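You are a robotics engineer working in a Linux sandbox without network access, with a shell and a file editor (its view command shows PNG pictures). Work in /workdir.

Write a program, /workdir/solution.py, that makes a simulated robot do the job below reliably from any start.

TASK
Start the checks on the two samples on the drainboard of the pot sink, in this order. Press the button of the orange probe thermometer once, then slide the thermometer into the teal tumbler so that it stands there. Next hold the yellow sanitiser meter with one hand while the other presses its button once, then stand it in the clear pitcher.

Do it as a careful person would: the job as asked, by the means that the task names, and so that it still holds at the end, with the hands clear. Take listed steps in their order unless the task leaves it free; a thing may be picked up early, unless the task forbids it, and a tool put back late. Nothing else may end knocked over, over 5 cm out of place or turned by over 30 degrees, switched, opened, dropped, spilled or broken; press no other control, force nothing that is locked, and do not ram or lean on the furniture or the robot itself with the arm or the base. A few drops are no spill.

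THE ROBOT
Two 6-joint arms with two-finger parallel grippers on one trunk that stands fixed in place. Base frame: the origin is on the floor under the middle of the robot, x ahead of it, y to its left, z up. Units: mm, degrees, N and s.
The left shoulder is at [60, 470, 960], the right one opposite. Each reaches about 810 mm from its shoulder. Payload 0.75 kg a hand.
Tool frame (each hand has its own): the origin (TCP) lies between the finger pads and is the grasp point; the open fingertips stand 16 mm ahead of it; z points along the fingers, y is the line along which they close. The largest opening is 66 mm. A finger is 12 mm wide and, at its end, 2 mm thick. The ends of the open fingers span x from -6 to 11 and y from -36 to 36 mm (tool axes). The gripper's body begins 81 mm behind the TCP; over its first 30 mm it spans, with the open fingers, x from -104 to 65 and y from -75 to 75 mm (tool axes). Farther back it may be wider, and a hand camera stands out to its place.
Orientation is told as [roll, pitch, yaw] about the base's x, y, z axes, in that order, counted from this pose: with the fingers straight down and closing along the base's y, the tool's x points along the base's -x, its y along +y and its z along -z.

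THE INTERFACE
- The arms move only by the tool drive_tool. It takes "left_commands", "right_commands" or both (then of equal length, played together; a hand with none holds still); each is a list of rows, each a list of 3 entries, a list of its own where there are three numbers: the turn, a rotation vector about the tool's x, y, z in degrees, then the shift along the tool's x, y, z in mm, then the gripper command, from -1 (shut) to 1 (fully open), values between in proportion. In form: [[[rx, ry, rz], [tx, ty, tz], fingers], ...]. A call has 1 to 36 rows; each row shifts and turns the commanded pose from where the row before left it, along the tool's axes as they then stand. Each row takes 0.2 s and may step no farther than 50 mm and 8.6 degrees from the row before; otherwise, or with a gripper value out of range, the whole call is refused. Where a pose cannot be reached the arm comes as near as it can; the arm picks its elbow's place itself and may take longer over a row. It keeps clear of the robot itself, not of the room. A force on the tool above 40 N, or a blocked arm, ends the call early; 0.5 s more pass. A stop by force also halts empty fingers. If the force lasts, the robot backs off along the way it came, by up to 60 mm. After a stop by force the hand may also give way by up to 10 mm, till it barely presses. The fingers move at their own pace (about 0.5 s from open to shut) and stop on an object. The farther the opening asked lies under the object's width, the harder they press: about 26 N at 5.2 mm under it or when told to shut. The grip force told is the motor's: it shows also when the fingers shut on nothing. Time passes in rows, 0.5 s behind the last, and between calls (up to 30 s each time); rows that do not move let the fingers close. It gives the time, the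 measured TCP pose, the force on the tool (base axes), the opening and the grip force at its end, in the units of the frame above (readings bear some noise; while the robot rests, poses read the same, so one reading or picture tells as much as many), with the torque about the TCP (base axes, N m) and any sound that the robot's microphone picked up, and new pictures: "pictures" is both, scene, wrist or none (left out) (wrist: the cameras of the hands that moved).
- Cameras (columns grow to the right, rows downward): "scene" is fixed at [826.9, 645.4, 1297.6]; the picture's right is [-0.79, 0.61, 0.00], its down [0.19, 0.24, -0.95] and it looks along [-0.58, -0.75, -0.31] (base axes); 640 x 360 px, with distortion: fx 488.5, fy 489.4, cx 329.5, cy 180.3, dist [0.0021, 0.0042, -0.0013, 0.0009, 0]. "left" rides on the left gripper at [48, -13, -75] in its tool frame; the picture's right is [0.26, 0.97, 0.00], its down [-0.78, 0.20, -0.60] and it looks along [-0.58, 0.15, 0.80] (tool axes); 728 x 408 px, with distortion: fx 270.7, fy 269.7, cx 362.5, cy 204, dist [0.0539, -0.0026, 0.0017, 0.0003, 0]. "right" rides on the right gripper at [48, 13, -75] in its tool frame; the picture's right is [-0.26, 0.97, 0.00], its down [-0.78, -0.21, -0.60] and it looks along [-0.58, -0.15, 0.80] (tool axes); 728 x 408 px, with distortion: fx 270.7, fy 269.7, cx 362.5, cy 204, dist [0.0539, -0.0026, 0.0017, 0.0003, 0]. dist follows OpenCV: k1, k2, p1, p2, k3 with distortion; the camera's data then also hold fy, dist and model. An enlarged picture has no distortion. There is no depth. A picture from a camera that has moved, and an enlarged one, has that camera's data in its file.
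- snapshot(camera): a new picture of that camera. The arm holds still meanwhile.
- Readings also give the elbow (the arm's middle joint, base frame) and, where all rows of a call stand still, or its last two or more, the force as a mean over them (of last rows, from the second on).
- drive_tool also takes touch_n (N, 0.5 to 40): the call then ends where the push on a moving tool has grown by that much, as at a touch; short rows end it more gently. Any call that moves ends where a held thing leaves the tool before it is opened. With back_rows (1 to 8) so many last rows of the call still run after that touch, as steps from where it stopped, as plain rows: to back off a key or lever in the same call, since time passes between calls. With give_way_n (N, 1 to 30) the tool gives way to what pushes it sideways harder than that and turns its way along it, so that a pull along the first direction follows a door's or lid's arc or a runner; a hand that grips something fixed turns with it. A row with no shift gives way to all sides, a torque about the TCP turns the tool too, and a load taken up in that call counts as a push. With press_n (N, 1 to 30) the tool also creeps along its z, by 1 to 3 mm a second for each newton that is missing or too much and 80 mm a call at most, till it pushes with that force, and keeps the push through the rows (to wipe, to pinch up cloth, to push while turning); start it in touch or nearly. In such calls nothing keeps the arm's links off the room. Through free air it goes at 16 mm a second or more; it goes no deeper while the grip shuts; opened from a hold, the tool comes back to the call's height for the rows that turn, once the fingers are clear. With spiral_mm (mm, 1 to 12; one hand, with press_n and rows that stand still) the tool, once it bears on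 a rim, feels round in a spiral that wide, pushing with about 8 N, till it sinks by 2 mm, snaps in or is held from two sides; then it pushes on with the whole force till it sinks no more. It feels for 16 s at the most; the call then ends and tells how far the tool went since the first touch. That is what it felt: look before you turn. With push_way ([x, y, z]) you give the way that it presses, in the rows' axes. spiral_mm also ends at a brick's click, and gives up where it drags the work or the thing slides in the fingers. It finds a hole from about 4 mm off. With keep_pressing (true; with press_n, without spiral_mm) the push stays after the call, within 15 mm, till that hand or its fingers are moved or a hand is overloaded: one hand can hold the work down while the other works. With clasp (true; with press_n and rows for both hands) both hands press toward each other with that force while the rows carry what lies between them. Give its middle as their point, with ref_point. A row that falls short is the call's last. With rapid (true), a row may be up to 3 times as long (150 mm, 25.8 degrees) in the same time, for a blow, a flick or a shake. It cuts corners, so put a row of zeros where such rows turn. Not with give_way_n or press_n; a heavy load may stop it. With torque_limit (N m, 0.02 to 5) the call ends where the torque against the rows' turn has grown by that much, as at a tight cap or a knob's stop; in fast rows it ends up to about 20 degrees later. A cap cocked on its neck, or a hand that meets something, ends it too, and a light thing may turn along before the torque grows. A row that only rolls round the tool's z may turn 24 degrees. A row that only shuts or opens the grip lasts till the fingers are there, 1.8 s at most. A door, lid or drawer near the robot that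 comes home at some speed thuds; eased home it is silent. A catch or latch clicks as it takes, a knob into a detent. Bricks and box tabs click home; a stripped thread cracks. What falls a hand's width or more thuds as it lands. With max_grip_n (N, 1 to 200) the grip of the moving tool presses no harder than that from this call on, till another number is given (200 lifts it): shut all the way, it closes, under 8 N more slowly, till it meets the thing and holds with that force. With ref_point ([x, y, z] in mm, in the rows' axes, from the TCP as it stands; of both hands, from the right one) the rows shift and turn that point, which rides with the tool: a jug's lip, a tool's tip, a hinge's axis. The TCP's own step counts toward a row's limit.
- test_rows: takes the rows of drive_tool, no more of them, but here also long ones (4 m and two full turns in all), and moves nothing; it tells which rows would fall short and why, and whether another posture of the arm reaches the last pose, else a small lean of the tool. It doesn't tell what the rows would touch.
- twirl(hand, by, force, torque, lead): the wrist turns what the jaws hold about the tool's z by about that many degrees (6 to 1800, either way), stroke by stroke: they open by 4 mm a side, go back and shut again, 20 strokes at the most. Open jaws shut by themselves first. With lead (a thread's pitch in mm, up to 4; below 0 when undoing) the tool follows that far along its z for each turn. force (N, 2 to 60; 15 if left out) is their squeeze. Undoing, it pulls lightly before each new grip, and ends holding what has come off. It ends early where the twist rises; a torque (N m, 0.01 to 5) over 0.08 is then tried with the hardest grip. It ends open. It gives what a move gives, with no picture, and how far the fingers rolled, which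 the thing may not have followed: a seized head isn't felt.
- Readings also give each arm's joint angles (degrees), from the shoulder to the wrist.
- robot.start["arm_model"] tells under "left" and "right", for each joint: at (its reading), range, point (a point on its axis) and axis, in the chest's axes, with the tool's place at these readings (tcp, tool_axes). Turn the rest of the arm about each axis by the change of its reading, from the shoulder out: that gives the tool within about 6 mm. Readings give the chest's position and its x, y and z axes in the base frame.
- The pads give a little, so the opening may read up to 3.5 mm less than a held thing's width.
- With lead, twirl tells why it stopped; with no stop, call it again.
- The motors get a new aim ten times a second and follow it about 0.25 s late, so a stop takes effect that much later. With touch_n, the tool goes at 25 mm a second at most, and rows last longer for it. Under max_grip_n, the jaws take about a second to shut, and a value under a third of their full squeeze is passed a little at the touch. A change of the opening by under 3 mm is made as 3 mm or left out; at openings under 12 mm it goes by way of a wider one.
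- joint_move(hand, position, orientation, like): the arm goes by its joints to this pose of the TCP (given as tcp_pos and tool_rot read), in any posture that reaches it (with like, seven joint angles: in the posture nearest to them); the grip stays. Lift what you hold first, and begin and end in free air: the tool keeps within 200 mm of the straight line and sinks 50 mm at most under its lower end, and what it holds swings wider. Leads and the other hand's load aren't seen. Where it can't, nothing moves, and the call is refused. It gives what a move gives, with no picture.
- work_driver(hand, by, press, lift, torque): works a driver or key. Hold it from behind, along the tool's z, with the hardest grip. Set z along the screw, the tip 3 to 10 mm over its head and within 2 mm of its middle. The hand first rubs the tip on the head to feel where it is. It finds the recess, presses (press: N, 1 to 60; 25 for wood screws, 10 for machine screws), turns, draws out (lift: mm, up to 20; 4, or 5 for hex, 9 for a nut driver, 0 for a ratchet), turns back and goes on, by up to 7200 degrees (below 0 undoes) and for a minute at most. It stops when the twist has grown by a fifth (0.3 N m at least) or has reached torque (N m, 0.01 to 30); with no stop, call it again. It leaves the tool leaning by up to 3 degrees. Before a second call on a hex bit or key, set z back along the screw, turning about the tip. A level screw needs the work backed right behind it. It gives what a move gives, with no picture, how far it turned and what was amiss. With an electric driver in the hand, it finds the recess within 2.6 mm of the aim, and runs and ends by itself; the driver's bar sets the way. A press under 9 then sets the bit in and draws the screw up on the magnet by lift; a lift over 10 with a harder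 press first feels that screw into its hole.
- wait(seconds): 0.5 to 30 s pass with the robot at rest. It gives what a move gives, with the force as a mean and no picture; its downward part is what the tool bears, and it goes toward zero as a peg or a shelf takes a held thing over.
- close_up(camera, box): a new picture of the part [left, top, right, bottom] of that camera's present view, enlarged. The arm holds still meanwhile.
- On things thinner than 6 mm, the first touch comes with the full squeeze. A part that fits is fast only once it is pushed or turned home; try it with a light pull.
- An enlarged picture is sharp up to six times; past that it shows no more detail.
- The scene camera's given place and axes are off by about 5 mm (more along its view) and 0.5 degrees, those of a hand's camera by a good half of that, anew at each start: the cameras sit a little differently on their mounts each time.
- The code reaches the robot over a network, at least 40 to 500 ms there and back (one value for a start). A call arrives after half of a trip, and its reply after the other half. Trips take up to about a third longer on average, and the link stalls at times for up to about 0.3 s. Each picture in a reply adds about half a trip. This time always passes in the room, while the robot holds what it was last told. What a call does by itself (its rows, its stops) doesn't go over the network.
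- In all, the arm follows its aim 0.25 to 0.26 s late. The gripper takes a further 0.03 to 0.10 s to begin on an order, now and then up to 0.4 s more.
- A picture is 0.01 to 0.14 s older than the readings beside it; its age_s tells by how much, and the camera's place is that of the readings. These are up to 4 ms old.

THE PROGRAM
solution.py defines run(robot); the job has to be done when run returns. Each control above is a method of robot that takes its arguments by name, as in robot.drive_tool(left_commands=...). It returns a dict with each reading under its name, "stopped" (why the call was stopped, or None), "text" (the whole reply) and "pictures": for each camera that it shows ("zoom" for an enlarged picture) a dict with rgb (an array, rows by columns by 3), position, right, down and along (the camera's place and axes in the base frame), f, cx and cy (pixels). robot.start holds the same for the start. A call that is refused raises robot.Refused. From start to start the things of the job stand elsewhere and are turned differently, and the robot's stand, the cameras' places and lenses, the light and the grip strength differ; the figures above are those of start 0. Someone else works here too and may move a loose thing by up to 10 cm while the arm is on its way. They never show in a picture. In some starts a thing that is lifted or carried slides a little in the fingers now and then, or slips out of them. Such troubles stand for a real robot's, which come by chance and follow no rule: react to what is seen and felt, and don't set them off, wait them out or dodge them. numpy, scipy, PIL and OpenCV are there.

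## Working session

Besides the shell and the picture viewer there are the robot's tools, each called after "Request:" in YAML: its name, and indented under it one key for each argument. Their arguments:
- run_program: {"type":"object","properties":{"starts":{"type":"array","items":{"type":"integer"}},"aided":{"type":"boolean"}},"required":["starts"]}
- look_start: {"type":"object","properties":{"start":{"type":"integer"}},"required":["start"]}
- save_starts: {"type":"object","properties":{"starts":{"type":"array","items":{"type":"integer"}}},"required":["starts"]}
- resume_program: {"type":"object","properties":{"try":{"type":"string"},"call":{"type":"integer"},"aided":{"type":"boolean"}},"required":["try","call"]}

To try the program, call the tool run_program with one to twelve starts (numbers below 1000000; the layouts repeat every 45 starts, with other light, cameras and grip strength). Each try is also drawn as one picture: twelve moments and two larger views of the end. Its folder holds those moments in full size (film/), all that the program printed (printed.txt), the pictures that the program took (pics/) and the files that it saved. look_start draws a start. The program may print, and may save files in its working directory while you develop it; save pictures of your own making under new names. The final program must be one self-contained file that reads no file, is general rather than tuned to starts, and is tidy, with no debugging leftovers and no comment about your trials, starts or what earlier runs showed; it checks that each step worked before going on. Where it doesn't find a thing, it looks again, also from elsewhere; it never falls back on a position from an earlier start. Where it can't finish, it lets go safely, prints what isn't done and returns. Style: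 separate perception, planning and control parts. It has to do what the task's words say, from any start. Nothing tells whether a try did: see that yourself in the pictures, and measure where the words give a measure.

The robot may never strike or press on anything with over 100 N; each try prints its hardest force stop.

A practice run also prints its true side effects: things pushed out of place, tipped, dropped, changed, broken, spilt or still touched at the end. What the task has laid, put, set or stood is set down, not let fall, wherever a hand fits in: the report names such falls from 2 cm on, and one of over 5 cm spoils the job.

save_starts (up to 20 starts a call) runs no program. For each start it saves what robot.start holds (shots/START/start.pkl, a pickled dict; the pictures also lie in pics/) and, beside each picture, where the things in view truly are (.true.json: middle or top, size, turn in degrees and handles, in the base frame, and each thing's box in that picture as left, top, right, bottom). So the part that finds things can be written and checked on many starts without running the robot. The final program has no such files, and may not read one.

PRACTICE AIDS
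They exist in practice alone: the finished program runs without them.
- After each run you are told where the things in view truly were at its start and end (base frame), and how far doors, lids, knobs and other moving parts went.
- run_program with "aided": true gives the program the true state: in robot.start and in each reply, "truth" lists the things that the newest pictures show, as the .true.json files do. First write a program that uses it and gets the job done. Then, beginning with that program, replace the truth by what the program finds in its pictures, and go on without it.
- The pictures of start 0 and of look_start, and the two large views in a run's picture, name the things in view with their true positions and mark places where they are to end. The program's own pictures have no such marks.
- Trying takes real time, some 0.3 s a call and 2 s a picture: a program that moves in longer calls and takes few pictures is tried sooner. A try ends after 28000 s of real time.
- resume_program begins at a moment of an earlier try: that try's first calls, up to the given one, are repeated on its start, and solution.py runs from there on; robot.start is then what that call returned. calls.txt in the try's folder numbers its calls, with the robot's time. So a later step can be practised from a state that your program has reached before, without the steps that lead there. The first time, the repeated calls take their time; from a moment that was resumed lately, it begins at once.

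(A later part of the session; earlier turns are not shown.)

```bash
cd /workdir/dev; grep -n "did not click" -B22 ../runs/038_start181/dev.txt | cut -c1-170 | head -40; grep -n "no longer" -B8 -A3 ../runs/038_start168/dev.txt | cut -c1-170 | head -20;  grep -c . fuzz2.txt; grep -c FAIL fuzz2.txt
```

```text
45-[14 14]   choose left 0.3 tip[32.3 -2.  23.9] b13 s-5 w49 A
46-[14 14] park right
47-[15 23]   drive l 2 [ 288.4  350.6 1208. ] q [ 15 -26  90  16  97 -35] F 8 w 1.0   
48-[15 23] travel left
49-[16 28]   drive l 20 [ 513.6  252.2 1042.1] q [25 19 69  2 78 10] F 21 w 1.0   
50-[17 28]   see left thermometer True  (q0.95 d[ 3  5 -3  1  1  0] ok) err [ 1.9 -8.2 -0. ] [ 1.4 -7.9  0. ]
51-[17 28]   settled 5.0 [-4.7 -0.9 -1.4 -0.2  0.1 -0. ]
52-[18 30]   drive l 7 [511.4 250.5 989.7] q [25 19 78  2 68  9] F 9 w 1.0   
53-[18 30]   settled 2.0 [-0.  -1.7  1.   0.   0.2  0.1]
54-[19 30]   see left thermometer True  (q0.95 d[1 1 0 1 0 0] ok) err [ 1.3 -7.7 -0. ] [ 0.8 -7.4  0. ]
55-[20 32]   drive l 5 [517.4 247.5 956.4] q [25 22 81  2 62  9] F 8 w 1.0   
56-[20 32]   settled 1.0 [ 0.3 -0.3 -0.9 -0.1 -0.1  0.1]
57-[21 33]   drive l 2 [517.5 247.3 949.6] q [25 22 82  2 61  9] F 6 w 1.0   
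58-[22 34]   drive l 2 [518.  248.2 946.4] q [25 22 82  2 61  9] F 6 w 1.0   
59-[23 35]   drive l 2 [518.  246.7 944.1] q [25 23 82  2 61  9] F 5 w 1.0   
60-[24 36]   drive l 2 [518.3 247.1 944.7] q [25 22 83  2 60  9] F 23 w 1.0   
61-[25 37]   drive l 2 [517.8 248.2 939.7] q [25 22 84  2 59  8] F 5 w 1.0   
62-[26 38]   drive l 2 [517.6 248.3 939.2] q [25 22 84  3 60  8] F 20 w 1.0   
63-[27 39]   drive l 2 [518.5 246.6 937.5] q [25 23 83  2 60  9] F 14 w 1.0   
64-[28 40]   drive l 2 [518.2 247.2 933.1] q [25 23 84  2 58  9] F 9 w 1.0   
65-[29 41]   drive l 5 [517.9 247.5 962.3] q [25 21 81  2 63  9] F 11 w 1.0   
66-[30 44]   drive l 11 [ 508.5  254.  1038.6] q [25 18 72  2 76  9] F 10 w 1.0   
67:[30 44] TROUBLE the thermometer's button did not click
262-[125 256] lay_down meter
263-[125 256] travel left
264-[126 262]   drive l 7 [360.1  60.6 952.8] q [ 49  33  63  12  86 120] F 4 w 37.8   
265-[127 262]   see left meter True  (q0.86 d[ 0  0 -2 -3 12 -4] ok) err [10.1  2.1  1. ] [ 9.5  2.8 -0.1] held tip[-7.3 -0.5 -5.1] b-22 s5 w2 A
266-[128 262]   see scene tumbler True  (q0.70 d[ 0 -1  2 -3  0  0] ok) err [8.5 2. ]
267-[128 262]   see scene thermometer True  (q0.87 d[ 1  2  0 -1  0  2] ok) err [ 7.9  2.4 -0.6] [ 7.1  2.7 -1.1]
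268-[128 262]   see scene meter True  (q0.68 d[11  2 -4 -3  1  0] ok) err [10.1  2.1  1. ] [9.5 2.8 0.9] held tip[-7.3 -0.5 -5.1] b-22 s5 w2 A
269-[128 262]   see scene pitcher False  err [9.6 0.2] yaw -57.0 handle 300.0 n3 v7 True
270:[128 262] TROUBLE the place for the meter is no longer free
271-[128 262] next_step
272-[129 263]   drive l 2 [359.9  60.5 952. ] q [ 49  33  63  12  86 120] F 4 w 37.8   
273-[129 263] park right
285
0
```

View /workdir/runs/038_start153/film.png

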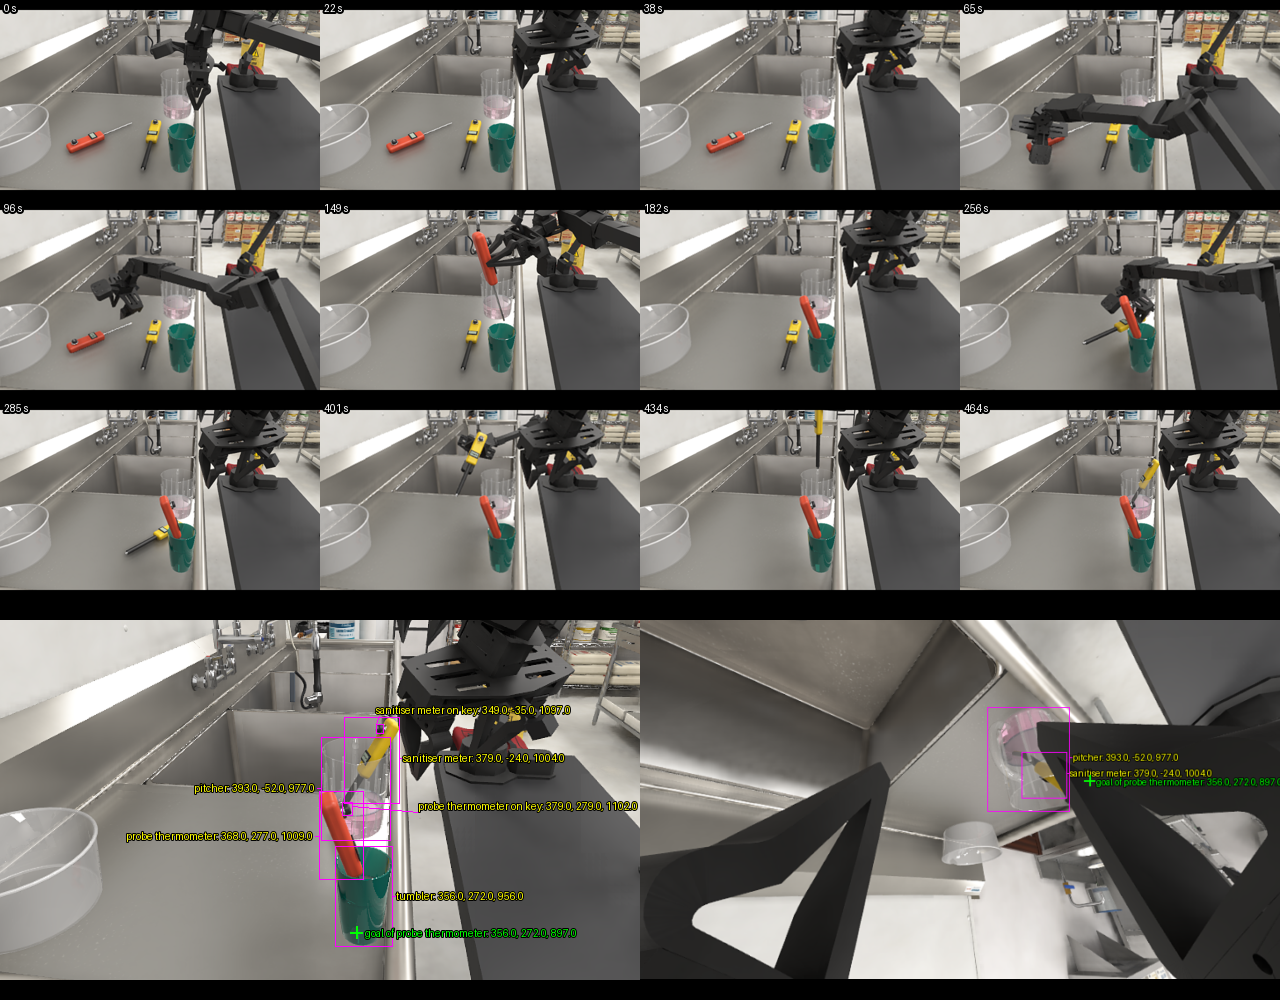

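```bash
cd /workdir/dev; sed -n 68,84p ../runs/038_start181/dev.txt | cut -c1-170; sed -n 50,58p ../runs/037_start153/calls.txt | cut -c1-120
```

```text
[30 44] next_step
[30 44] park left
[30 44] travel left
[31 49]   drive l 19 [ 289.9  353.3 1207. ] q [ 16 -27  90  15  97 -35] F 11 w 1.0   
[32 51]   drive l 2 [ 289.7  353.4 1206.7] q [ 16 -27  90  15  97 -35] F 4 w 66.0   
[32 51] park right
[32 51] locate
[33 51]   see scene tumbler True  (q0.71 d[0 2 1 1 0 0] ok) err [ 1.2 -5.8]
[33 51]   see scene thermometer True  (q0.85 d[ 0  0 -5  0  0  0] ok) (q0.85 d[ 0  0 -5  0  0  0] ok) err [ 2.6 -6.8 -0. ] [ 2.2 -7.7 -0. ]
[33 51]   see scene meter True  (q0.77 d[ 1  1  0 -1  0  0] ok) err [-0.9 -8.9 -0. ] [-0.4 -8.5 -0. ]
[33 51]   see scene pitcher True  (q0.68 d[-3 12  4  0  2  0] ok) err [-2.6 -6.4] yaw 9.0 handle 10.0 n4 v3 False
[33 51] press thermometer
[33 51]   choose left 0.3 tip[32.8 -1.6 23.7] b15 s-13 w70 A
[33 51]   choose left 0.3 tip[32.8 -1.6 23.7] b15 s-13 w70 A
[33 51] park right
[34 53]   drive l 2 [ 289.7  353.4 1206.7] q [ 16 -27  90  15  97 -35] F 4 w 1.0   
[34 53] travel left
50 97.8 s drive_tool
51 99.2 s drive_tool
52 102.6 s drive_tool
53 109.4 s drive_tool
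54 110.8 s drive_tool
55 110.9 s snapshot
56 113.2 s snapshot
57 115.7 s snapshot
58 118.2 s snapshot
```

Request:
resume_program:
  try: "037_start153"
  call: 54
  aided: true

```text
start 153: the program crashed; ended at 111 s after 0 calls; force stops 0; side effects: none; picture: runs/039_start153/film.png
truly, at the start (base frame, mm): probe thermometer on key middle [697.0, 239.0, 922.0], slid to -0.0 (shut 0.0, open 4.0); probe thermometer middle [633.0, 172.0, 904.0], turned -44.0 degrees; teal cup top [356.0, 272.0, 897.0], turned -171.0 degrees; sanitiser meter middle [460.0, 192.0, 904.0], turned 180.0 degrees; sanitiser meter on key middle [460.0, 95.0, 922.0], slid to -0.0 (shut 0.0, open 4.0); pitcher sink top [391.0, -20.0, 897.0], turned -85.0 degrees; tumbler middle [356.0, 272.0, 956.0], turned -171.0 degrees; pitcher middle [394.0, -52.0, 977.0], turned -85.0 degrees
truly, at the end (base frame, mm): probe thermometer on key middle [740.0, 205.0, 922.0], slid to -0.0 (shut 0.0, open 4.0); probe thermometer middle [701.0, 121.0, 904.0], turned -25.0 degrees; teal cup top [356.0, 272.0, 897.0], turned -171.0 degrees; sanitiser meter middle [460.0, 192.0, 904.0], turned 180.0 degrees; sanitiser meter on key middle [460.0, 95.0, 922.0], slid to -0.0 (shut 0.0, open 4.0); pitcher sink top [391.0, -20.0, 897.0], turned -85.0 degrees; tumbler middle [356.0, 272.0, 956.0], turned -171.0 degrees; pitcher middle [394.0, -52.0, 977.0], turned -85.0 degrees
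truly, parts that move: probe thermometer on key slides from 0 (shut) to 4 (open) mm: -0 at the start, -0 to 2.4 on the way, -0 at the end; sanitiser meter on key slides from 0 (shut) to 4 (open) mm: -0 at the start, -0 to -0 on the way, -0 at the end
Traceback (most recent call last):
  File "solution.py", line 2228, in run
    try: _run(_Robot(robot))
         ~~~~^^^^^^^^^^^^^^^
  File "solution.py", line 2148, in run
    Job(robot).work()
    ~~~^^^^^^^
  File "solution.py", line 1784, in __init__
    self.world = World(robot.start)
                 ~~~~~^^^^^^^^^^^^^
  File "solution.py", line 817, in __init__
    self.scene_pose = given_pose(start["pictures"]["scene"])
                                 ~~~~~~~~~~~~~~~~~^^^^^^^^^
KeyError: 'scene'
```

```bash
cd /workdir/dev; cat build.sh; tail -22 debug.py; ls *.py | tr '\n' ' '; sed -n 1,40p src/c_world.py
```

```text
#!/bin/bash
# build.sh [final]
cd /workdir
cat dev/src/[a-f]_*.py > solution.py
[ "$1" = final ] || cat dev/debug.py >> solution.py
[ -n "$2" ] && cat $2 >> solution.py
python3 -m py_compile solution.py && wc -l solution.py
    r = _fnd(s, cam, view, th, *a, **k); e = ''
    _REC.append(dict(n=_ST['n'], cam=cam, thing=th.name, world=before, after=_plain(w), pic=next(iter(_ST['pic'].values())), truth=_ST['truth'], found=r))
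    if th in _TRUE and th in w.anchors and _TRUE[th][3] == _ST['n']:
        t = _TRUE[th]; T = w.pose(th)
        e = f"err {place(T, (35, 0, 18)) - t[1]} {place(T, (-57.5 if th is THERMOMETER else -61.5, 0, 0)) - t[2]}" if t[0] == 'key' else f"err {place(T)[:2] - t[1]}"
        if th is PITCHER: e += f" yaw {t[2]}"
    if th is PITCHER and th in w.anchors: e += f" handle {w.handle_yaws(0)[0]} n{len(w.handle_yaws(0.25))} v{len(w.handle_views)} {w.handle_in_doubt()}"
    if w.holders.get(th): e += ' held ' + _desc(w.grasp(th))
    _p('  see', cam, th.name, r, _ST['obs'], e); return r
Eyes._find = _find
_DRV = []; _drv = Arms._drive
def _drive(s, hand, aims, *a, **k):
    w = s.world; e = dict(hand=hand, aim0=s.aims[hand].copy(), q0=w.readings[hand].copy(), aims=np.array(aims), load=bool(w.load(hand)), ok=False); _DRV.append(e)
    try: r = _drv(s, hand, aims, *a, **k); e['ok'] = True; return r
    finally: e['q1'] = w.readings[hand].copy(); e['n'] = _ST['n']
Arms._drive = _drive
_run = run
def run(robot):
    t0 = _tm.process_time()
    try: _run(_Robot(robot))
    except Exception: _p(_tb.format_exc()); raise
    finally: _pk.dump(_REC, open('rec.pkl', 'wb')); _pk.dump(_DRV, open('drv.pkl', 'wb')); _p('cpu', round(_tm.process_time() - t0))
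debug.py e1.py e2.py e3.py e4.py ed.py fuzz.py fuzz3.py mkdata.py mktub.py mont.py moves.py rec.py show.py summ.py t1.py t10.py t11.py t12.py t13.py t14.py t15.py t2.py t20.py t21.py t22.py t23.py t24.py t25.py t26.py t27.py t28.py t29.py t3.py t30.py t31.py t32.py t33.py t34.py t35.py t36.py t37.py t4.py t40.py t41.py t42.py t43.py t44.py t45.py t46.py t47.py t48.py t5.py t50.py t51.py t52.py t53.py t54.py t55.py t56.py t57.py t58.py t6.py t60.py t61.py t62.py t63.py t64.py t65.py t66.py t67.py t68.py t7.py t70.py t71.py t72.py t73.py t74.py t75.py t76.py t77.py t78.py t79.py t8.py t80.py t81.py t82.py t83.py t84.py t85.py t86.py t87.py t88.py t89.py t9.py top.py top2.py v1.py x.py x1.py x2.py x3.py x4.py x5.py x6.py x7.py xlib.py # --- What is known ---

def given_pose(picture):
    axes = np.c_[picture["right"], picture["down"], picture["along"]]
    return pose(Rotation.from_matrix(axes).as_matrix(), picture["position"])


class World:
    """A Kalman filter over the scene camera's error, each arm's joint offsets, the play that is
    left at each hand, and the things' poses. A held thing's pose is kept in its hand's frame."""

    PARTS = ("scene", "left joints", "right joints", "left", "right") + THINGS
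    SCENE_SPREAD = (5, 5, 8, 0.5, 0.5, 0.5)
    JOINT_SPREAD = (2, 1.5, 2, 5, 2.5, 3)
    PLAY_SPREAD = np.array([2, 2, 2, 1, 1, 1.0])
    RESTING_SPREAD = (150, 150, 0.3, 0.3, 0.3, 60)
    LAID_SPREAD = (8, 8, 0.3, 0.3, 0.3, 6)
    LOOSE_SPREAD = (10, 14, 14, 25, 7, 7)
    HELD_SPREAD = (8, 1, 6, 4, 12, 3)
    SURPRISE = 25.0

    def __init__(self, start):
        self.scene_pose = given_pose(start["pictures"]["scene"])
        self.mounts = {hand: camera_mount(hand) for hand in SIDE}
        self.readings, self.openings, self.anchors, self.holders = {}, {}, {}, {}
        self.handle_views = {}
        self.flat, self.doubted = set(), set()
        # Until the board is found, it is taken to fill the search area.
        self.board, self.tub = shift(SEARCH_AREA[0, X], SEARCH_AREA[1, Y], BOARD_Z), None
        self.state = np.zeros(6 * len(self.PARTS))
        self.covariance = np.zeros((len(self.state),) * 2)
        self.restart("scene", self.SCENE_SPREAD)
        for hand in SIDE:
            self.restart(f"{hand} joints", self.JOINT_SPREAD)
            self.restart(hand, self.PLAY_SPREAD)
        self.note(start)

    def part(self, name):
        first = 6 * self.PARTS.index(name)
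        return slice(first, first + 6)
```

```bash
cd /workdir/dev; cat > resume.py <<'E'

_run2 = run
def run(robot):
    pics = {}
    for c in ('left', 'right', 'scene'):
        r = robot.snapshot(camera=c); pics.update(r['pictures'])
    st = dict(robot.start); st.update(r); st['pictures'] = pics
    robot.start = st
    _run2(robot)
E
./build.sh debug dev/resume.py
```

```text
2239 solution.py
```

Request:
resume_program:
  try: "037_start153"
  call: 54
  aided: true

```text
start 153: the program ran to its end; ended at 230 s after 64 calls; force stops 0; side effects: none; picture: runs/040_start153/film.png
truly, at the start (base frame, mm): probe thermometer on key middle [697.0, 239.0, 922.0], slid to -0.0 (shut 0.0, open 4.0); probe thermometer middle [633.0, 172.0, 904.0], turned -44.0 degrees; teal cup top [356.0, 272.0, 897.0], turned -171.0 degrees; sanitiser meter middle [460.0, 192.0, 904.0], turned 180.0 degrees; sanitiser meter on key middle [460.0, 95.0, 922.0], slid to -0.0 (shut 0.0, open 4.0); pitcher sink top [391.0, -20.0, 897.0], turned -85.0 degrees; tumbler middle [356.0, 272.0, 956.0], turned -171.0 degrees; pitcher middle [394.0, -52.0, 977.0], turned -85.0 degrees
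truly, at the end (base frame, mm): probe thermometer on key middle [741.0, 204.0, 922.0], slid to -0.0 (shut 0.0, open 4.0); probe thermometer middle [701.0, 121.0, 904.0], turned -25.0 degrees; teal cup top [356.0, 272.0, 897.0], turned -171.0 degrees; sanitiser meter middle [460.0, 192.0, 904.0], turned 180.0 degrees; sanitiser meter on key middle [460.0, 95.0, 922.0], slid to -0.0 (shut 0.0, open 4.0); pitcher sink top [391.0, -20.0, 897.0], turned -85.0 degrees; tumbler middle [356.0, 272.0, 956.0], turned -171.0 degrees; pitcher middle [394.0, -52.0, 977.0], turned -85.0 degrees
truly, parts that move: probe thermometer on key slides from 0 (shut) to 4 (open) mm: -0 at the start, -0 to 1.7 on the way, -0 at the end; sanitiser meter on key slides from 0 (shut) to 4 (open) mm: -0 at the start, -0 to -0 on the way, -0 at the end
Trouble: the thermometer did not follow the left hand
Trouble: no hand gets at the thermometer
Trouble: no hand gets at the thermometer
Trouble: no hand gets at the thermometer
Trouble: no hand gets at the thermometer
Trouble: no hand gets at the thermometer
Trouble: no hand gets at the thermometer
Trouble: no hand gets at the thermometer
Not done: stand the thermometer in the tumbler; press the meter's button; stand the meter in the pitcher
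```

```bash
cd /workdir/dev; grep -v "see scene\|park\|next_step\|locate" ../runs/040_start153/dev.txt | cut -c1-170 | sed -n '20,110p'; cat src/e_ctl.py
```

```text
[14 121]   see right meter True  (q0.45 d[ 14  -4   8 -12 -13  -7] ok) err [ 5.2 -4.8  0.2] [ 4.7 -5.4 -0.2]
[14 121]   see right pitcher True  (q0.89 d[ 1 -5 -4 -3 -2  0] ok) err [  5.5 -11.3] yaw -85.0 handle 220.0 n12 v3 True
[15 121] travel left
[16 127]   drive l 22 [ 213.5  120.2 1200.1] q [ 77   3  62 -21 105  53] F 22 w 66.0   
[17 127]   see left tumbler True  (q0.77 d[ 2 17  1  1  1  0] ok) err [ 6. -6.]
[17 127]   see left thermometer True  (q0.83 d[  2  -7 -10   1   1   0] ok) err [12.3 -6.7 -0.1] [11.7 -6.4  0.1]
[17 127]   see left meter True  (q0.84 d[-1  0  0 -3 -1  0] ok) err [ 9.5 -6.9  0.3] [ 8.7 -7.5 -0.2]
[17 127]   see left pitcher True  (q0.77 d[-8  6 12 -3 -1  0] ok) err [ 9.8 -9.9] yaw -85.0 handle 275.0 n17 v4 True
[18 127] travel left
[19 133]   drive l 22 [ 282.3  354.2 1208.8] q [ 14 -26  90  18  99 -37] F 14 w 66.0   
[19 133] travel right
[20 138]   drive r 22 [ 210.9 -121.5 1205.3] q [ 78   2  62 -22 105  53] F 20 w 66.0   
[21 138]   see right tumbler True  (q0.61 d[13  4 -3 -1 -1  0] ok) err [ 7.6 -4.8]
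[21 138]   see right thermometer True  (q0.67 d[ 5  2  0  1  3 -3] ok) err [12.7 -3.7 -0. ] [12.  -3.2  0.1]
[21 138]   see right meter True  (q0.63 d[-5 -1  2 -1  1  0] ok) err [ 8.5 -3.6  0.3] [ 8.1 -4.2 -0.1]
[21 138]   see right pitcher True  (q0.82 d[-6 -1  8  2 -1  0] ok) err [ 8.1 -6. ] yaw -85.0 handle 275.0 n2 v5 False
[22 138] travel right
[23 144]   drive r 22 [ 288.7 -349.5 1206. ] q [ 16 -26  90  16  98 -36] F 14 w 66.0   
[24 144] press thermometer
[24 144]   choose left 3.6 tip[ 34.  -27.1  -2.8] b0 s22 w-50 B-90
[24 144]   choose left 3.6 tip[ 34.  -27.1  -2.8] b0 s22 w-50 B-90
[25 146]   drive l 2 [ 281.2  354.4 1208. ] q [ 13 -27  90  18  99 -37] F 5 w 2.4   
[25 146] travel left
[26 154]   drive l 36 [ 652.8  253.2 1060.4] q [17 27 64 14 44 97] F 20 w 2.4   
[27 157]   drive l 13 [ 706.6  236.5 1001.4] q [ 18  38  58  13  33 126] F 25 w 2.4   
[28 157]   see left thermometer True  (q0.94 d[-7  1  5  1  1 -1] ok) err [12.6 -4.5 -0.1] [11.7 -4.   0.1]
[28 157]   settled 8.0 [-7.3  0.6  3.   0.4 -0.3  0.7]
[29 159]   drive l 7 [712.8 228.4 963.8] q [ 18  42  59  15  28 125] F 9 w 2.4   
[29 159]   settled 2.7 [ 2.4  0.7 -0.8  0.2  0.2 -0.4]
[30 159]   see left thermometer True  (q0.96 d[-1  1  2  1  0  0] ok) err [12.3 -4.5 -0.1] [11.3 -3.9  0.1]
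[31 162]   drive l 6 [737.7 217.3 943.5] q [ 19  51  46  13  32 127] F 32 w 2.4   
[31 162]   settled 1.5 [-1.1  0.9 -0.1 -0.2 -0.1 -0. ]
[32 162]   drive l 2 [739.2 216.9 937.9] q [ 19  51  46  13  31 126] F 10 w 2.4   
[33 164]   drive l 2 [738.9 217.  935.1] q [ 19  51  47  13  30 126] F 11 w 2.4   
[34 164]   drive l 2 [738.7 217.4 933. ] q [ 19  51  48  13  30 126] F 5 w 2.4   
[35 166]   drive l 2 [738.8 217.3 931.4] q [ 19  51  48  13  30 126] F 5 w 2.4   
[36 166]   drive l 2 [739.3 217.5 931.5] q [ 18  51  48  14  30 126] F 11 w 2.4 click  
[37 168]   drive l 4 [738.  216.2 947.8] q [ 19  51  45  12  33 128] F 10 w 2.4   
[38 171]   drive l 14 [ 705.9  234.6 1009. ] q [ 18  38  56  12  34 128] F 10 w 2.4   
[38 171] travel left
[39 179]   drive l 36 [ 375.3  323.5 1198.3] q [ 15 -14  84  17  86  -4] F 16 w 2.4   
[40 182]   drive l 14 [ 278.4  349.9 1209.5] q [ 14 -27  90  18  99 -36] F 14 w 2.4   
[41 184]   drive l 2 [ 277.5  350.5 1209.4] q [ 15 -27  90  18  99 -36] F 16 w 66.0   
[42 184] stand thermometer tumbler
[42 184]   choose None inf 
[42 184]   choose None inf 
[42 184]   choose left 4.0 tip[ -5.4 -10.   -2.8] b-0 s11 w70 B-90
[42 184]   choose left 4.3 tip[ -4.6 -10.   -2.8] b-0 s-11 w70 A-90
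[42 184]   choose left 4.9 tip[ -3.3 -10.1  -2.5] b-15 s34 w40 B-90
[42 184]   choose left 5.2 tip[ -6.7 -10.1  -2.5] b15 s-34 w40 A-90
[42 184] drag thermometer
[42 184]   choose left 5.2 tip[ -6.7 -10.1  -2.5] b15 s-34 w40 A-90
[43 188]   drive l 2 [ 276.9  350.5 1209. ] q [ 15 -27  90  18  99 -36] F 12 w 1.2   
[43 188] travel left
[44 194]   drive l 31 [693.  196.6 996.9] q [ 18  41  54  34  39 -81] F 25 w 1.2   
[45 194]   see left thermometer True  (q0.93 d[-3 -1 -1  1  1 -1] ok) err [12.5 -4.5 -0.1] [11.4 -3.9  0.1]
[45 194]   settled 3.5 [ 1.5 -3.   1.3 -0.3  0.3  1. ]
[46 197]   drive l 7 [700.4 190.5 952.8] q [ 18  46  55  38  35 -85] F 9 w 1.2   
[46 197]   settled 2.6 [ 1.  -1.5  1.8  0.1  0.2  0.1]
[47 197]   see left thermometer True  (q0.76 d[1 1 1 2 0 0] ok) err [12.5 -4.5 -0.1] [11.4 -3.8  0.1]
[48 199]   drive l 7 [722.1 175.2 933.2] q [ 19  55  41  33  39 -78] F 33 w 1.2   
[48 199]   settled 1.8 [ 1.4 -0.8  0.3  0.4  0.2 -0.2]
[49 200]   drive l 2 [723.5 174.2 929.3] q [ 19  55  43  35  37 -81] F 8 w 1.0   
[50 208]   drive l 33 [576.8 289.8 932.5] q [  10   20  106   86   27 -142] F 18 w 1.2   
[51 210]   drive l 12 [547.  313.4 994.8] q [   7    9  109   68   32 -124] F 10 w 1.2   
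[52 210]   see left thermometer True  (q0.75 d[ 0  0 -2  4  1  0] ok) (q0.75 d[ 0  0 -2  4  1  0] ok) err [ 29.7 -15.   -0. ] [ 26.1 -13.6   0. ]
[52 210] TROUBLE the thermometer did not follow the left hand
[52 210] travel left
[53 217]   drive l 26 [ 277.8  350.4 1208.1] q [ 14 -26  90  18 100 -35] F 10 w 1.2   
[54 219]   drive l 2 [ 277.7  350.3 1208.4] q [ 14 -26  90  19 100 -35] F 3 w 66.0   
[55 219] stand thermometer tumbler
[55 219]   choose None inf 
[55 219]   choose None inf 
[55 219]   choose None inf 
[55 219]   choose None inf 
[55 219]   choose None inf 
[55 219] pick_up thermometer
[55 219]   choose None inf 
[55 219] TROUBLE no hand gets at the thermometer
[56 219] stand thermometer tumbler
[56 219]   choose None inf 
[56 219]   choose None inf 
[56 219]   choose None inf 
[56 219]   choose None inf 
[56 219]   choose None inf 
[56 219] pick_up thermometer
[56 219]   choose None inf 
[56 219] TROUBLE no hand gets at the thermometer
[57 219] stand thermometer tumbler
[57 219]   choose None inf 
[57 219]   choose None inf 
# ======================================================================================
# Control
# ======================================================================================

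def lead(hand, q, play):
    """How far the joints' aims have to lie from the angles q. A soft joint sags under the arm's
    weight and trails its aim by a dead band; play is the way that it last went, -1 or 1."""
    elbow, tool = arm_frames(hand, q)
    outward = turn(Z, -SIDE[hand] * q[..., 0])[..., :3, X]
    weight = (outward * (place(elbow) + place(tool, (0, 0, -110)) - 2 * shoulder(hand))).sum(-1) / 700
    at_shoulder = np.multiply.outer(weight, (0, 1, 0, 0, 0, 0))
    return play * ((0.16, 0.6, 0.44, 0.18, 0.18, 0.18) + 0.62 * at_shoulder) - 1.2 * at_shoulder


class Arms:
    """Moves the arms along joint paths, and learns the drift between their aims and readings."""

    LEAST_REVERSAL = np.array([0.05, 0.2, 0.1, 0.1, 0.1, 0.1])
    MOST_DRIFT = 1.5
    ROWS_PER_CALL = 36

    def __init__(self, robot, world):
        self.robot, self.world = robot, world
        self.plays = {hand: np.zeros(6) for hand in SIDE}
        self.drifts = {hand: np.zeros(6) for hand in SIDE}
        self.aims = {hand: self._aims_for(hand, world.angles(hand)) for hand in SIDE}
        self.fingers = dict.fromkeys(SIDE, 1.0)
        self.clicks = 0

    def _aims_for(self, hand, q):
        readings = q - self.world.angles(hand) + self.world.readings[hand]
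        return readings + lead(hand, readings, self.plays[hand]) + self.drifts[hand]

    def _drive(self, hand, aims):
        """Send one row for each set of joint angles."""
        for first in range(0, len(aims), self.ROWS_PER_CALL):
            batch = aims[first:first + self.ROWS_PER_CALL]
            poses = tool_pose(hand, np.r_[[self.aims[hand]], batch])
            steps = [offset(a, b).tolist() for a, b in zip(poses, poses[1:])]
            rows = [[step[3:], step[:3], self.fingers[hand]] for step in steps]
            try:
                reply = self.robot.drive_tool(**{f"{hand}_commands": rows})
            except self.robot.Refused as refusal:
                raise Trouble(f"the {hand} arm refused a move: {refusal}", hand) from refusal
            self.world.note(reply)
            self.aims[hand] = batch[-1]
            self.clicks += "click" in str(reply.get("heard"))
            stop = reply["stopped"]
            if stop:
                self.aims[hand] = self.world.readings[hand]
                self.plays[hand], self.drifts[hand] = np.array([0.0, 1, 0, 0, 0, 0]), np.zeros(6)
                raise Trouble(f"the {hand} arm stopped: {stop}", None if "left the tool" in stop else hand)

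    def follow(self, hand, path, pace=1.0, eased=False):
        """Pass through these joint angles; at a pace of 1 a row is 25 mm or 5 degrees long. A
        move through free air is eased in and out."""
        q, aims = self.world.angles(hand), []
        for goal in path:
            way, play = np.sign(goal - q), self.plays[hand]
            moves = (way == play) | (abs(goal - q) > self.LEAST_REVERSAL)
            goal, self.plays[hand] = np.where(moves, goal, q), np.where(moves, way, play)
            poses = tool_pose(hand, np.linspace(q, goal, 11))
            speeds = (length(np.diff(place(poses), axis=0)).max() * 10 / 25, abs(goal - q).max() / 6,
                      max(length(offset(a, b)[3:]) for a, b in zip(poses, poses[1:])) * 10 / 5)
            share = np.linspace(0, 1, int(max(speeds) / pace * (1.4 if eased else 1)) + 2)
            share -= eased * 0.6 * np.sin(2 * np.pi * share) / (2 * np.pi)
            takes_up_play = (self.plays[hand] != play)[1:3].any() or not aims
            aims.extend(self._aims_for(hand, q + np.outer(share, goal - q))[0 if takes_up_play else 1:])
            q = goal
        catch_up = np.linspace(self.aims[hand], aims[0], int(abs(aims[0] - self.aims[hand]).sum() / 4) + 2)
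        self._drive(hand, np.r_[catch_up[1:-1], aims])
        behind = self.aims[hand] - self._aims_for(hand, self.world.angles(hand))
        if eased and abs(behind + self.drifts[hand]).max() > self.MOST_DRIFT + 1:
            # In free air so great a lag means that the robot's own command lies elsewhere.
            self.drifts[hand] = np.zeros(6)
            self.aims[hand] = self._aims_for(hand, self.world.angles(hand))
        else:
            self.drifts[hand] = np.clip(self.drifts[hand] + 0.6 * behind, -self.MOST_DRIFT, self.MOST_DRIFT)
        if abs(behind).max() > 8:
            raise Trouble(f"the {hand} arm falls short", hand)

    def glide(self, hand, *tools, pace=0.5):
        """Move the tool along straight lines through these poses."""
        path, start = [], self.world.tool(hand)
        for tool in tools:
            step = offset(start, tool)
            for share in np.linspace(0, 1, int(max(length(step[:3]) / 20, length(step[3:]) / 6)) + 2)[1:]:
                path.append(self.world.solve(hand, nudge(start, step * share)))
            start = tool
        jumps = abs(np.diff(np.r_[[self.world.angles(hand)], path], axis=0))
        if not (jumps < 35).all():
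            raise Trouble(f"the {hand} arm can't follow its line", hand)
        self.follow(hand, path, pace)

    def miss(self, hand, tool, point=FINGERTIP):
        """How far a point of the tool's frame is from where the pose would have it."""
        return length(place(tool, point) - place(self.world.tool(hand), point))

    def settle(self, hand, tool, within=2.0, point=FINGERTIP, slack=4.0):
        """Go to a pose nearby and correct what the joints leave undone."""
        for _ in range(4):
            if self.miss(hand, tool, point) < within and length(offset(self.world.tool(hand), tool)[3:]) < 2:
                return
            self.glide(hand, tool)
        if self.miss(hand, tool, point) > within + slack:
            raise Trouble(f"the {hand} hand does not get to its place", hand)

    def pause(self, hand):
        self._drive(hand, np.array([self.aims[hand]] * 2))

    def open_to(self, hand, opening):
        """Set the fingers; with an opening of zero they shut with their full force."""
        fingers = 2 * min(opening / MAX_OPENING, 1) - 1
        if fingers != self.fingers[hand]:
            self.fingers[hand] = fingers
            self.pause(hand)

    def squeezes(self, hand):
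        return self.fingers[hand] == -1 and self.world.openings[hand] > 1.5

    def push(self, hand, contact, direction):
        """Push a button in small steps, each deeper than the last, until it clicks. Then come off it."""
        clicks, depth = self.clicks, -7.0
        while self.clicks == clicks and depth < 8:
            reached = (place(self.world.tool(hand), FINGERTIP) - place(contact, FINGERTIP)) @ direction
            depth = max(depth + 2, reached + 1)
            self.glide(hand, pose(origin=depth * direction) @ contact)
        self.glide(hand, pose(origin=-(OVER_KEY + 5) * direction) @ contact)
```

```bash
cd /workdir/dev; grep "^\[5[5-7] .*see scene thermo" ../runs/040_start153/dev.txt | cut -c1-170; cat t84.py; python3 t84.py | tail -30 | cut -c1-200; grep -n "KEY_TOP\b.*=\|^BODY\b\|^FINGERTIP" src/a_model.py
```

```text
[55 219]   see scene thermometer True  (q0.85 d[-1 15 -3  2  0  3] ok) err [ 29.7 -15.   -0. ] [ 26.1 -13.6   0. ]
[56 219]   see scene thermometer True  (q0.85 d[-1 15 -3  2  0  3] ok) err [ 29.7 -15.   -0. ] [ 26.1 -13.6   0. ]
[57 219]   see scene thermometer True  (q0.85 d[-1 15 -3  2  0  3] ok) err [ 29.7 -15.   -0. ] [ 26.1 -13.6   0. ]
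import glob, re
from rec import *
for f in sorted(glob.glob('/workdir/runs/02[5-9]*/dev.txt') + glob.glob('/workdir/runs/03*/dev.txt')):
    L = open(f).read().split('\n'); run = f.split('/')[-2]
    for i, l in enumerate(L):
        if '] drag ' not in l: continue
        seg = []
        for m in L[i + 1:]:
            if re.search(r'\] (drag|pick_up|next_step)', m) or ('choose' in m and seg and any('drive' in s for s in seg)): break
            seg.append(m)
        dr = [m for m in seg if 'drive' in m]; ws = [float(re.search(r' w ([\d.]+)', m)[1]) for m in dr]
        if not ws or max(ws[1:] + [0]) > 6: continue
        sees = [m for m in seg if ' see ' in m]
        zs = [re.search(r'\[ *([-\d.]+) +([-\d.]+) +([-\d.]+) *\] q.*F (\d+)', m).groups() for m in dr[-4:]]
        print(run, l.split(']')[0][1:], l.split()[-1][:5], re.search(r'choose (.*)', seg[0])[1][:48], [f'{z[2]}/F{z[3]}' for z in zs], 'ANEW' if sees[-1].count('(q') > 1 else re.sub(r'err.*', '', sees[-1].split('see')[1])[-42:])
027_start19 51 101 therm left 2.5 tip[-5.  -3.7  9.3] b-14 s26 w59 A ['936.3/F25', '927.4/F14', '927.7/F22', '993.2/F8'] ter True  (q0.90 d[ 5 -2 -1  2  0 -1] ok) 
027_start30 78 136 meter right 2.4 tip[-4.2 -3.1  6.8] b0 s10 w-50 A ['937.3/F23', '932.6/F23', '932.4/F20', '1009.1/F24'] ter True  (q0.91 d[-7 -1  0 -2  0  0] ok) 
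027_start31 30 53 therm left 3.3 tip[-6.9 -3.2  9.3] b14 s26 w38 A ['942.2/F31', '935.7/F12', '935.3/F21', '1000.5/F10'] ter True  (q0.88 d[ 1 -3  0  1  0 -8] ok) 
028_start34 35 51 therm left 2.6 tip[-4.3 -3.4  9.3] b-14 s-13 w57 B ['934.9/F17', '929.4/F11', '930.1/F18', '997.1/F10'] ter True  (q0.78 d[-5 -1 -2  1  0 -1] ok) 
030_start54 111 233 meter right 1.5 tip[-4.  -2.5  6.7] b0 s13 w-30 A ['936.8/F7', '930.5/F23', '930.5/F21', '1006./F25'] ter True  (q0.93 d[-4 -1  0  0  1  1] ok) 
030_start55 32 52 therm left 2.5 tip[-7.  -3.5  8.3] b8 s19 w37 A ['940.8/F25', '934.4/F24', '935.8/F24', '1008.4/F9'] ter True  (q0.90 d[ 2  1 -1  0  0 -1] ok) 
030_start59 140 250 meter right 1.9 tip[-4.9 -4.   8.3] b-8 s19 w62 A ['937.6/F21', '929.6/F14', '930.2/F16', '1002.9/F9'] ter True  (q0.86 d[-3 -1  0  1  0  1] ok) 
031_start51 125 246 meter left 1.7 tip[-2.2  2.7  8.3] b-22 s10 w-27 B ['1209./F6', '1022.8/F4']  the meter
031_start51 131 264 meter left 1.7 tip[-2.3  2.8  8.3] b-22 s10 w61 A ['948.3/F7', '940.2/F9', '933.6/F16', '1013.9/F8']  left meter False  
032_start100 32 64 therm left 2.6 tip[-6.  -3.6  9.3] b-0 s26 w50 A ['944.3/F21', '937.8/F13', '939.1/F22', '1007./F8'] ter True  (q0.92 d[ 0  0  0  1  1 -1] ok) 
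032_start99 53 106 therm right 2.4 tip[-3.4  3.1  9.3] b-25 s13 w-44 B ['936.6/F27', '932.3/F10', '932.4/F18', '997.7/F9'] ter True  (q0.80 d[-6 -3  0 -1  0  0] ok) 
034_start120 72 168 meter right 1.5 tip[-4.5 -2.   6.5] b0 s15 w-10 A ['941.7/F21', '932.4/F24', '932.7/F20', '1016.4/F11'] ter True  (q0.83 d[-3 -1 -3  3  2 -1] ok) 
035_start124 31 55 therm left 2.6 tip[-4.3 -3.4  9.3] b-14 s-13 w57 B ['935.1/F25', '929.3/F11', '929.4/F18', '996./F10'] ter True  (q0.79 d[-6 -2 -1  1  0  0] ok) 
036_start145 31 50 therm left 2.3 tip[-6.6 -1.9  7.3] b8 s29 w-3 A ['939.6/F25', '932.1/F22', '933.8/F25', '1007.2/F9'] ermometer True  (q0.93 d[5 0 1 0 0 0] ok) 
036_start150 126 265 meter left 3.9 tip[ -3.3 -10.   -2.2] b-45 s53 w32 B-9 ['946.9/F25', '938.1/F12', '927.4/F21', '992./F8'] ANEW
036_start150 137 294 meter left 3.7 tip[ -3.3 -10.   -2.2] b-45 s53 w32 B-9 ['944./F23', '938.4/F11', '929.9/F20', '995.5/F7'] ANEW
036_start150 156 327 meter left 4.0 tip[ -3.3 -10.   -2.2] b-45 s53 w32 B-9 ['945.8/F28', '938.4/F8', '928.6/F21', '992.9/F8'] ANEW
036_start150 167 360 meter left 3.7 tip[ -3.3 -10.   -2.2] b-45 s53 w32 B-9 ['947.4/F27', '938.3/F9', '929.9/F16', '995.4/F8'] ANEW
037_start151 63 136 meter left 1.5 tip[-2.3 -2.   6.9] b-13 s-5 w-49 A ['938.9/F7', '931.3/F22', '931.3/F21', '1004.3/F23'] ter True  (q0.91 d[ 4 -1 -2 -2  0  7] ok) 
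037_start158 45 92 therm right 5.5 tip[-8.7 -0.6  8.8] b33 s36 w-5 A ['948.7/F5', '943.7/F11', '944.3/F23', '1012.3/F8'] ter True  (q0.91 d[-6 -5 -1 -1  1 -1] ok) 
037_start160 72 171 meter left 1.3 tip[-1.7 -0.5  6.9] b-15 s-5 w-4 B ['945.2/F7', '938.2/F20', '938.7/F23', '1015.5/F8'] ter True  (q0.90 d[-1  2 -1 -1 -2  0] ok) 
038_start165 115 204 meter left 5.8 tip[-2.5  0.4  7.3] b-29 s-29 w-51 B ['941./F25', '937.4/F11', '937.2/F20', '1008.8/F10'] ter True  (q0.87 d[ 2 -7  0  0 -1 -1] ok) 
038_start169 30 58 therm left 2.5 tip[-4.3 -3.4  9.3] b-14 s-13 w57 B ['935.3/F28', '929./F15', '929.5/F19', '995.8/F10'] ter True  (q0.84 d[-3 -1 -1  1  0  0] ok) 
117:FINGERTIP = (3.7, 0.0, 16.0)
220:BODY = np.array([60.0, 19.0, 11.0])
221:KEY_TOP = (35.0, 0.0, 23.0)
```

```bash
cd /workdir/dev; sed -n 40,300p src/c_world.py
```

```text
        return slice(first, first + 6)

    def restart(self, name, spread, kept=0.0):
        """Forget one part of the state, all but the share kept."""
        part = self.part(name)
        self.state[part] *= kept
        self.covariance[part] *= kept
        self.covariance[:, part] *= kept
        self.covariance[part, part] += np.diag(np.square(spread)) * (1 - kept ** 2)

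    def note(self, reply):
        """Take in the readings of a reply."""
        for hand in SIDE:
            reading = np.delete(np.array(reply[f"{hand}_joint angles"], float), 2)
            travel = length(reading - self.readings.get(hand, reading))
            self.restart(hand, self.PLAY_SPREAD, kept=np.exp(-travel / 120))
            self.readings[hand], self.openings[hand] = reading, reply[f"{hand}_gripper_width"]

    def put(self, thing, T, spread=LOOSE_SPREAD, holder=None):
        self.holders[thing] = holder
        self.anchors[thing] = inverse(self.tool(holder)) @ T if holder else T
        self.flat.discard(thing)
        self.restart(thing, spread)

    def put_in_hand(self, thing, T, hand):
        self.put(thing, T, self.HELD_SPREAD, hand)

    def put_on_board(self, thing, T, spread=RESTING_SPREAD):
        """Vessels rest flat on the board, and so do instruments that have their face up."""
        if isinstance(thing, Vessel):
            T = shift(T[X, 3], T[Y, 3], BOARD_Z)
        elif T[Z, Z] > 0.8:
            T = shift(T[X, 3], T[Y, 3], BOARD_Z + BODY[Z]) @ turn(Z, heading(T))
        else:
            self.put(thing, T)
            return
        if thing is PITCHER:
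            self.handle_views.clear()
        self.put(thing, T, spread)
        self.flat.add(thing)

    def drop(self, thing):
        del self.anchors[thing], self.holders[thing]

    def stands(self, thing):
        """Whether an instrument is on end, with no hand on it."""
        return not self.holders[thing] and self.pose(thing)[Z, X] > 0.7

    def missing(self):
        return [thing for thing in THINGS if thing not in self.anchors or thing in self.doubted]

    def inset(self, points):
        """How far points lie inside the board's rims and the sink's edge."""
        x, y, _ = np.moveaxis(carry(inverse(self.board), points), -1, 0)
        return np.min([x, -y, y + BOARD_WIDTH], 0)

    def angles(self, hand):
        return self.readings[hand] + self.state[self.part(f"{hand} joints")]

    def solve(self, hand, tools):
        return joint_angles(hand, tools @ inverse(nudge(np.eye(4), self.state[self.part(hand)])))

    def tool(self, hand, step=0.0):
        state = self.state + step
        q = self.readings[hand] + state[self.part(f"{hand} joints")]
        return nudge(tool_pose(hand, q), state[self.part(hand)])

    def camera(self, name, step=0.0):
        if name in SIDE:
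            return self.tool(name, step) @ self.mounts[name]
        return nudge(self.scene_pose, (self.state + step)[self.part(name)])

    def pose(self, thing, step=0.0):
        T = nudge(self.anchors[thing], (self.state + step)[self.part(thing)])
        return self.tool(self.holders[thing], step) @ T if self.holders[thing] else T

    def load(self, hand):
        return next((thing for thing, holder in self.holders.items() if holder == hand), None)

    def grasp(self, thing):
        """The holding tool's pose in the thing's frame."""
        return inverse(self.pose(thing)) @ self.tool(self.holders[thing])

    def note_handle(self, station, scores):
        """Of the views of the pitcher's handle from one station, keep the most telling."""
        self.handle_views[station] = max(scores, self.handle_views.get(station, scores), key=np.ptp)

    def handle_yaws(self, lead):
        """The ways in which the pitcher's handle may point: those within lead of the likeliest."""
        scores = sum(self.handle_views.values(), np.zeros(len(HANDLE_YAWS)))
        return HANDLE_YAWS[scores >= scores.max() - lead]

    def handle_in_doubt(self):
        return (np.cos(np.radians(self.handle_yaws(0.35) - self.handle_yaws(0)[0])) < 0.85).any()

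    def _misses(self, camera, thing, seen, step):
        """How a pose in a camera's frame differs from what the state foretells."""
        misses = offset(self.camera(camera, step) @ seen, self.pose(thing, step))
        return misses[:5] if isinstance(thing, Vessel) else misses

    def guesses(self, camera, thing, count=800):
        """Poses at which this camera may see the thing, the likeliest first."""
        T = self.pose(thing)
        seen = inverse(self.camera(camera)) @ T
        slopes = jacobian(lambda step: self._misses(camera, thing, seen, step), len(self.state))
        spread = slopes @ self.covariance @ slopes.T + np.eye(len(slopes))
        steps = np.random.default_rng(0).multivariate_normal(np.zeros(len(slopes)), spread, count)
        steps = np.pad(steps, ((0, 0), (0, 6 - len(slopes)))) * np.linspace(0, 1.7, count)[:, None] ** 0.5
        return T @ pose(Rotation.from_rotvec(steps[:, 3:], degrees=True).as_matrix(), steps[:, :3])

    def observe(self, camera, thing, sighting, check_only=False):
        """Take in a sighting unless it conflicts with the state, and say whether it agrees."""
        seen, step = inverse(self.camera(camera)) @ sighting.pose, np.zeros(len(self.state))
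        for _ in range(2):
            slopes = jacobian(lambda more: self._misses(camera, thing, seen, step + more), len(step))
            misses = self._misses(camera, thing, seen, step) - slopes @ step
            noise = sighting.covariance[:len(misses), :len(misses)]
            weights = np.linalg.inv(slopes @ self.covariance @ slopes.T + noise)
            gain = self.covariance @ slopes.T @ weights
            step = -gain @ misses
        agrees = misses @ weights @ misses < self.SURPRISE
        if agrees and not check_only:
            keep = np.eye(len(step)) - gain @ slopes
            self.state += step
            self.covariance = keep @ self.covariance @ keep.T + gain @ noise @ gain.T
        return agrees


class Eyes:
    """Takes pictures and brings the world up to date with them."""

    def __init__(self, robot, world):
        self.robot, self.world = robot, world
        self.pictures = {}
        self.mount_support = dict.fromkeys(SIDE, 0.4)

    def look(self, camera, things=THINGS, check_only=False):
        """Take a picture; return those of the things that it shows."""
        picture = self.pictures[camera] = self.robot.snapshot(camera=camera)["pictures"][camera]
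        if camera in SIDE:
            self._check_mount(camera, picture)
        view = View(picture, np.eye(4))
        return {thing for thing in things if self._find(camera, view, thing, check_only)}

    def magnify(self, thing):
        """Look at a thing whose place is roughly known in an enlarged scene picture."""
        whole = View(self.pictures["scene"], self.world.camera("scene"))
        middle = place(self.world.pose(thing)) + UP * (thing.height / 2 if isinstance(thing, Vessel) else 0)
        half = np.minimum(np.array([16 / 9, 1]) * (125 if thing is PITCHER else 95) * whole.scale(middle),
                          whole.size / 2)
        centre = np.clip(whole.pixels(middle), half, whole.size - half)
        box = [int(edge) for edge in np.r_[centre - half, centre + half]]
        picture = self.robot.close_up(camera="scene", box=box)["pictures"]["zoom"]
        return self._find("scene", View(picture, np.eye(4)), thing, False)

    def overlook(self):
        """Look with all three cameras, and find the board round the things and the tub."""
        world = self.world
        for camera in ("left", "right", "scene"):
            self.look(camera)
        views = [self._view(camera, View(picture, np.eye(4))) for camera, picture in self.pictures.items()]
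        footprints = np.concatenate([carry(world.pose(thing), thing.footprint) for thing in THINGS])
        world.board = find_board(views, footprints)
        world.tub = find_tub(views, world.board, footprints)

    def _check_mount(self, hand, picture):
        if self.world.openings[hand] > MAX_OPENING - 0.5 and self.mount_support[hand] < 0.8:
            moved, support = fit_camera_shift(View(picture, camera_mount(hand)), hand)
            if support > self.mount_support[hand] and length(moved) < 12:
                self.mount_support[hand] = support
                self.world.mounts[hand] = shift(*moved) @ camera_mount(hand)

    def _view(self, camera, view, thing=None):
        """Place the view, and mark in it what the arms and the things in front of this one hide."""
        world = self.world
        view.pose, view.hidden[:] = world.camera(camera), 0
        far = view.depth(place(world.pose(thing))) if thing in world.anchors else np.inf
        for hand in SIDE:
            if hand == camera:
                view.hide_fingers(world.tool(hand), world.openings[hand])
            else:
                centres, radii = arm_balls(hand, world.angles(hand), world.openings[hand])
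                nearer = view.depth(centres) < far + 15
                view.hide_balls(centres[nearer], radii[nearer] + 2)
        for other in world.anchors.keys() - {thing, PITCHER}:
            if view.depth(place(world.pose(other))) < far + 60 * isinstance(thing, Vessel):
                for shape in other.shapes:
                    view.hide_hull(carry(world.pose(other), shape.points))
        return view

    def _find(self, camera, view, thing, check_only):
        """Fit the thing where it is expected. If it isn't there, find where it has gone."""
        world, sighting = self.world, None
        self._view(camera, view, thing)
        if thing in world.anchors:
            spread = FIT_SPREAD * ((1, 1, 1, 0.4, 0.4, 0.05) if isinstance(thing, Vessel) else 1)
            guesses = world.guesses(camera, thing)
            sighting = best_fit(view, thing, guesses, spread)
            if not sighting and camera in SIDE and world.holders[thing] == OTHER[camera]:
                view.reveal(thing.colour)
                sighting = best_fit(view, thing, guesses, spread)
            if sighting and isinstance(thing, Instrument):
                sighting = right_side_up(view, thing, sighting)
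        agrees = sighting and world.observe(camera, thing, sighting, check_only)
        found = agrees or self._find_anew(camera, view, thing, sighting)
        if found:
            world.doubted.discard(thing)
        if thing is PITCHER and thing not in world.missing():
            station = tuple(np.round(place(view.pose) / 100)) if camera in SIDE else camera
            world.note_handle(station, handle_scores(self._view(camera, view, thing), world.pose(thing)))
        return found

    def _find_anew(self, camera, view, thing, nearby):
        """Give up a thing's old pose if the picture clearly shows it in another."""
        world, holder = self.world, self.world.holders.get(thing)
        missing = thing in world.missing()
        sure = 0.0 if missing else 0.4 if thing is PITCHER else 0.6
        if clearest([nearby], sure) and thing not in world.flat:
            world.put(thing, nearby.pose, world.HELD_SPREAD if holder else world.LOOSE_SPREAD, holder)
            return world.observe(camera, thing, nearby)
        if holder:
            return False
        sighting = clearest([nearby, find_on_board(view, thing)], sure)
        lost = missing and isinstance(thing, Instrument)
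        if lost and not clearest([sighting], 0.75):
            sighting = self._find_astray(view, thing, sighting)
        if not sighting:
            return False
        trial = deepcopy(world)
        trial.put_on_board(thing, sighting.pose)
        if trial.observe(camera, thing, sighting):
            world.put_on_board(thing, sighting.pose)
        elif lost and sighting.quality > 0.6:
            world.put(thing, sighting.pose)
        else:
            return False
        return world.observe(camera, thing, sighting)

    def _find_astray(self, view, thing, face_up):
        """Search for an instrument that has rolled over or stands in a vessel, and that suits
        the picture clearly better than the sighting with its face up."""
        world, least = self.world, max(face_up.quality + 0.1 if face_up else 0, 0.55)
        standing = [find_in_vessel(view, thing, vessel, world.pose(vessel))
                    for vessel in (TUMBLER, PITCHER) if vessel in world.anchors]
        rolled = find_on_board(view, thing, (90, 180, 270))
        best = clearest(standing + [rolled], least)
        return right_way_round(view, thing, best) if best and best is rolled else best or face_up
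```

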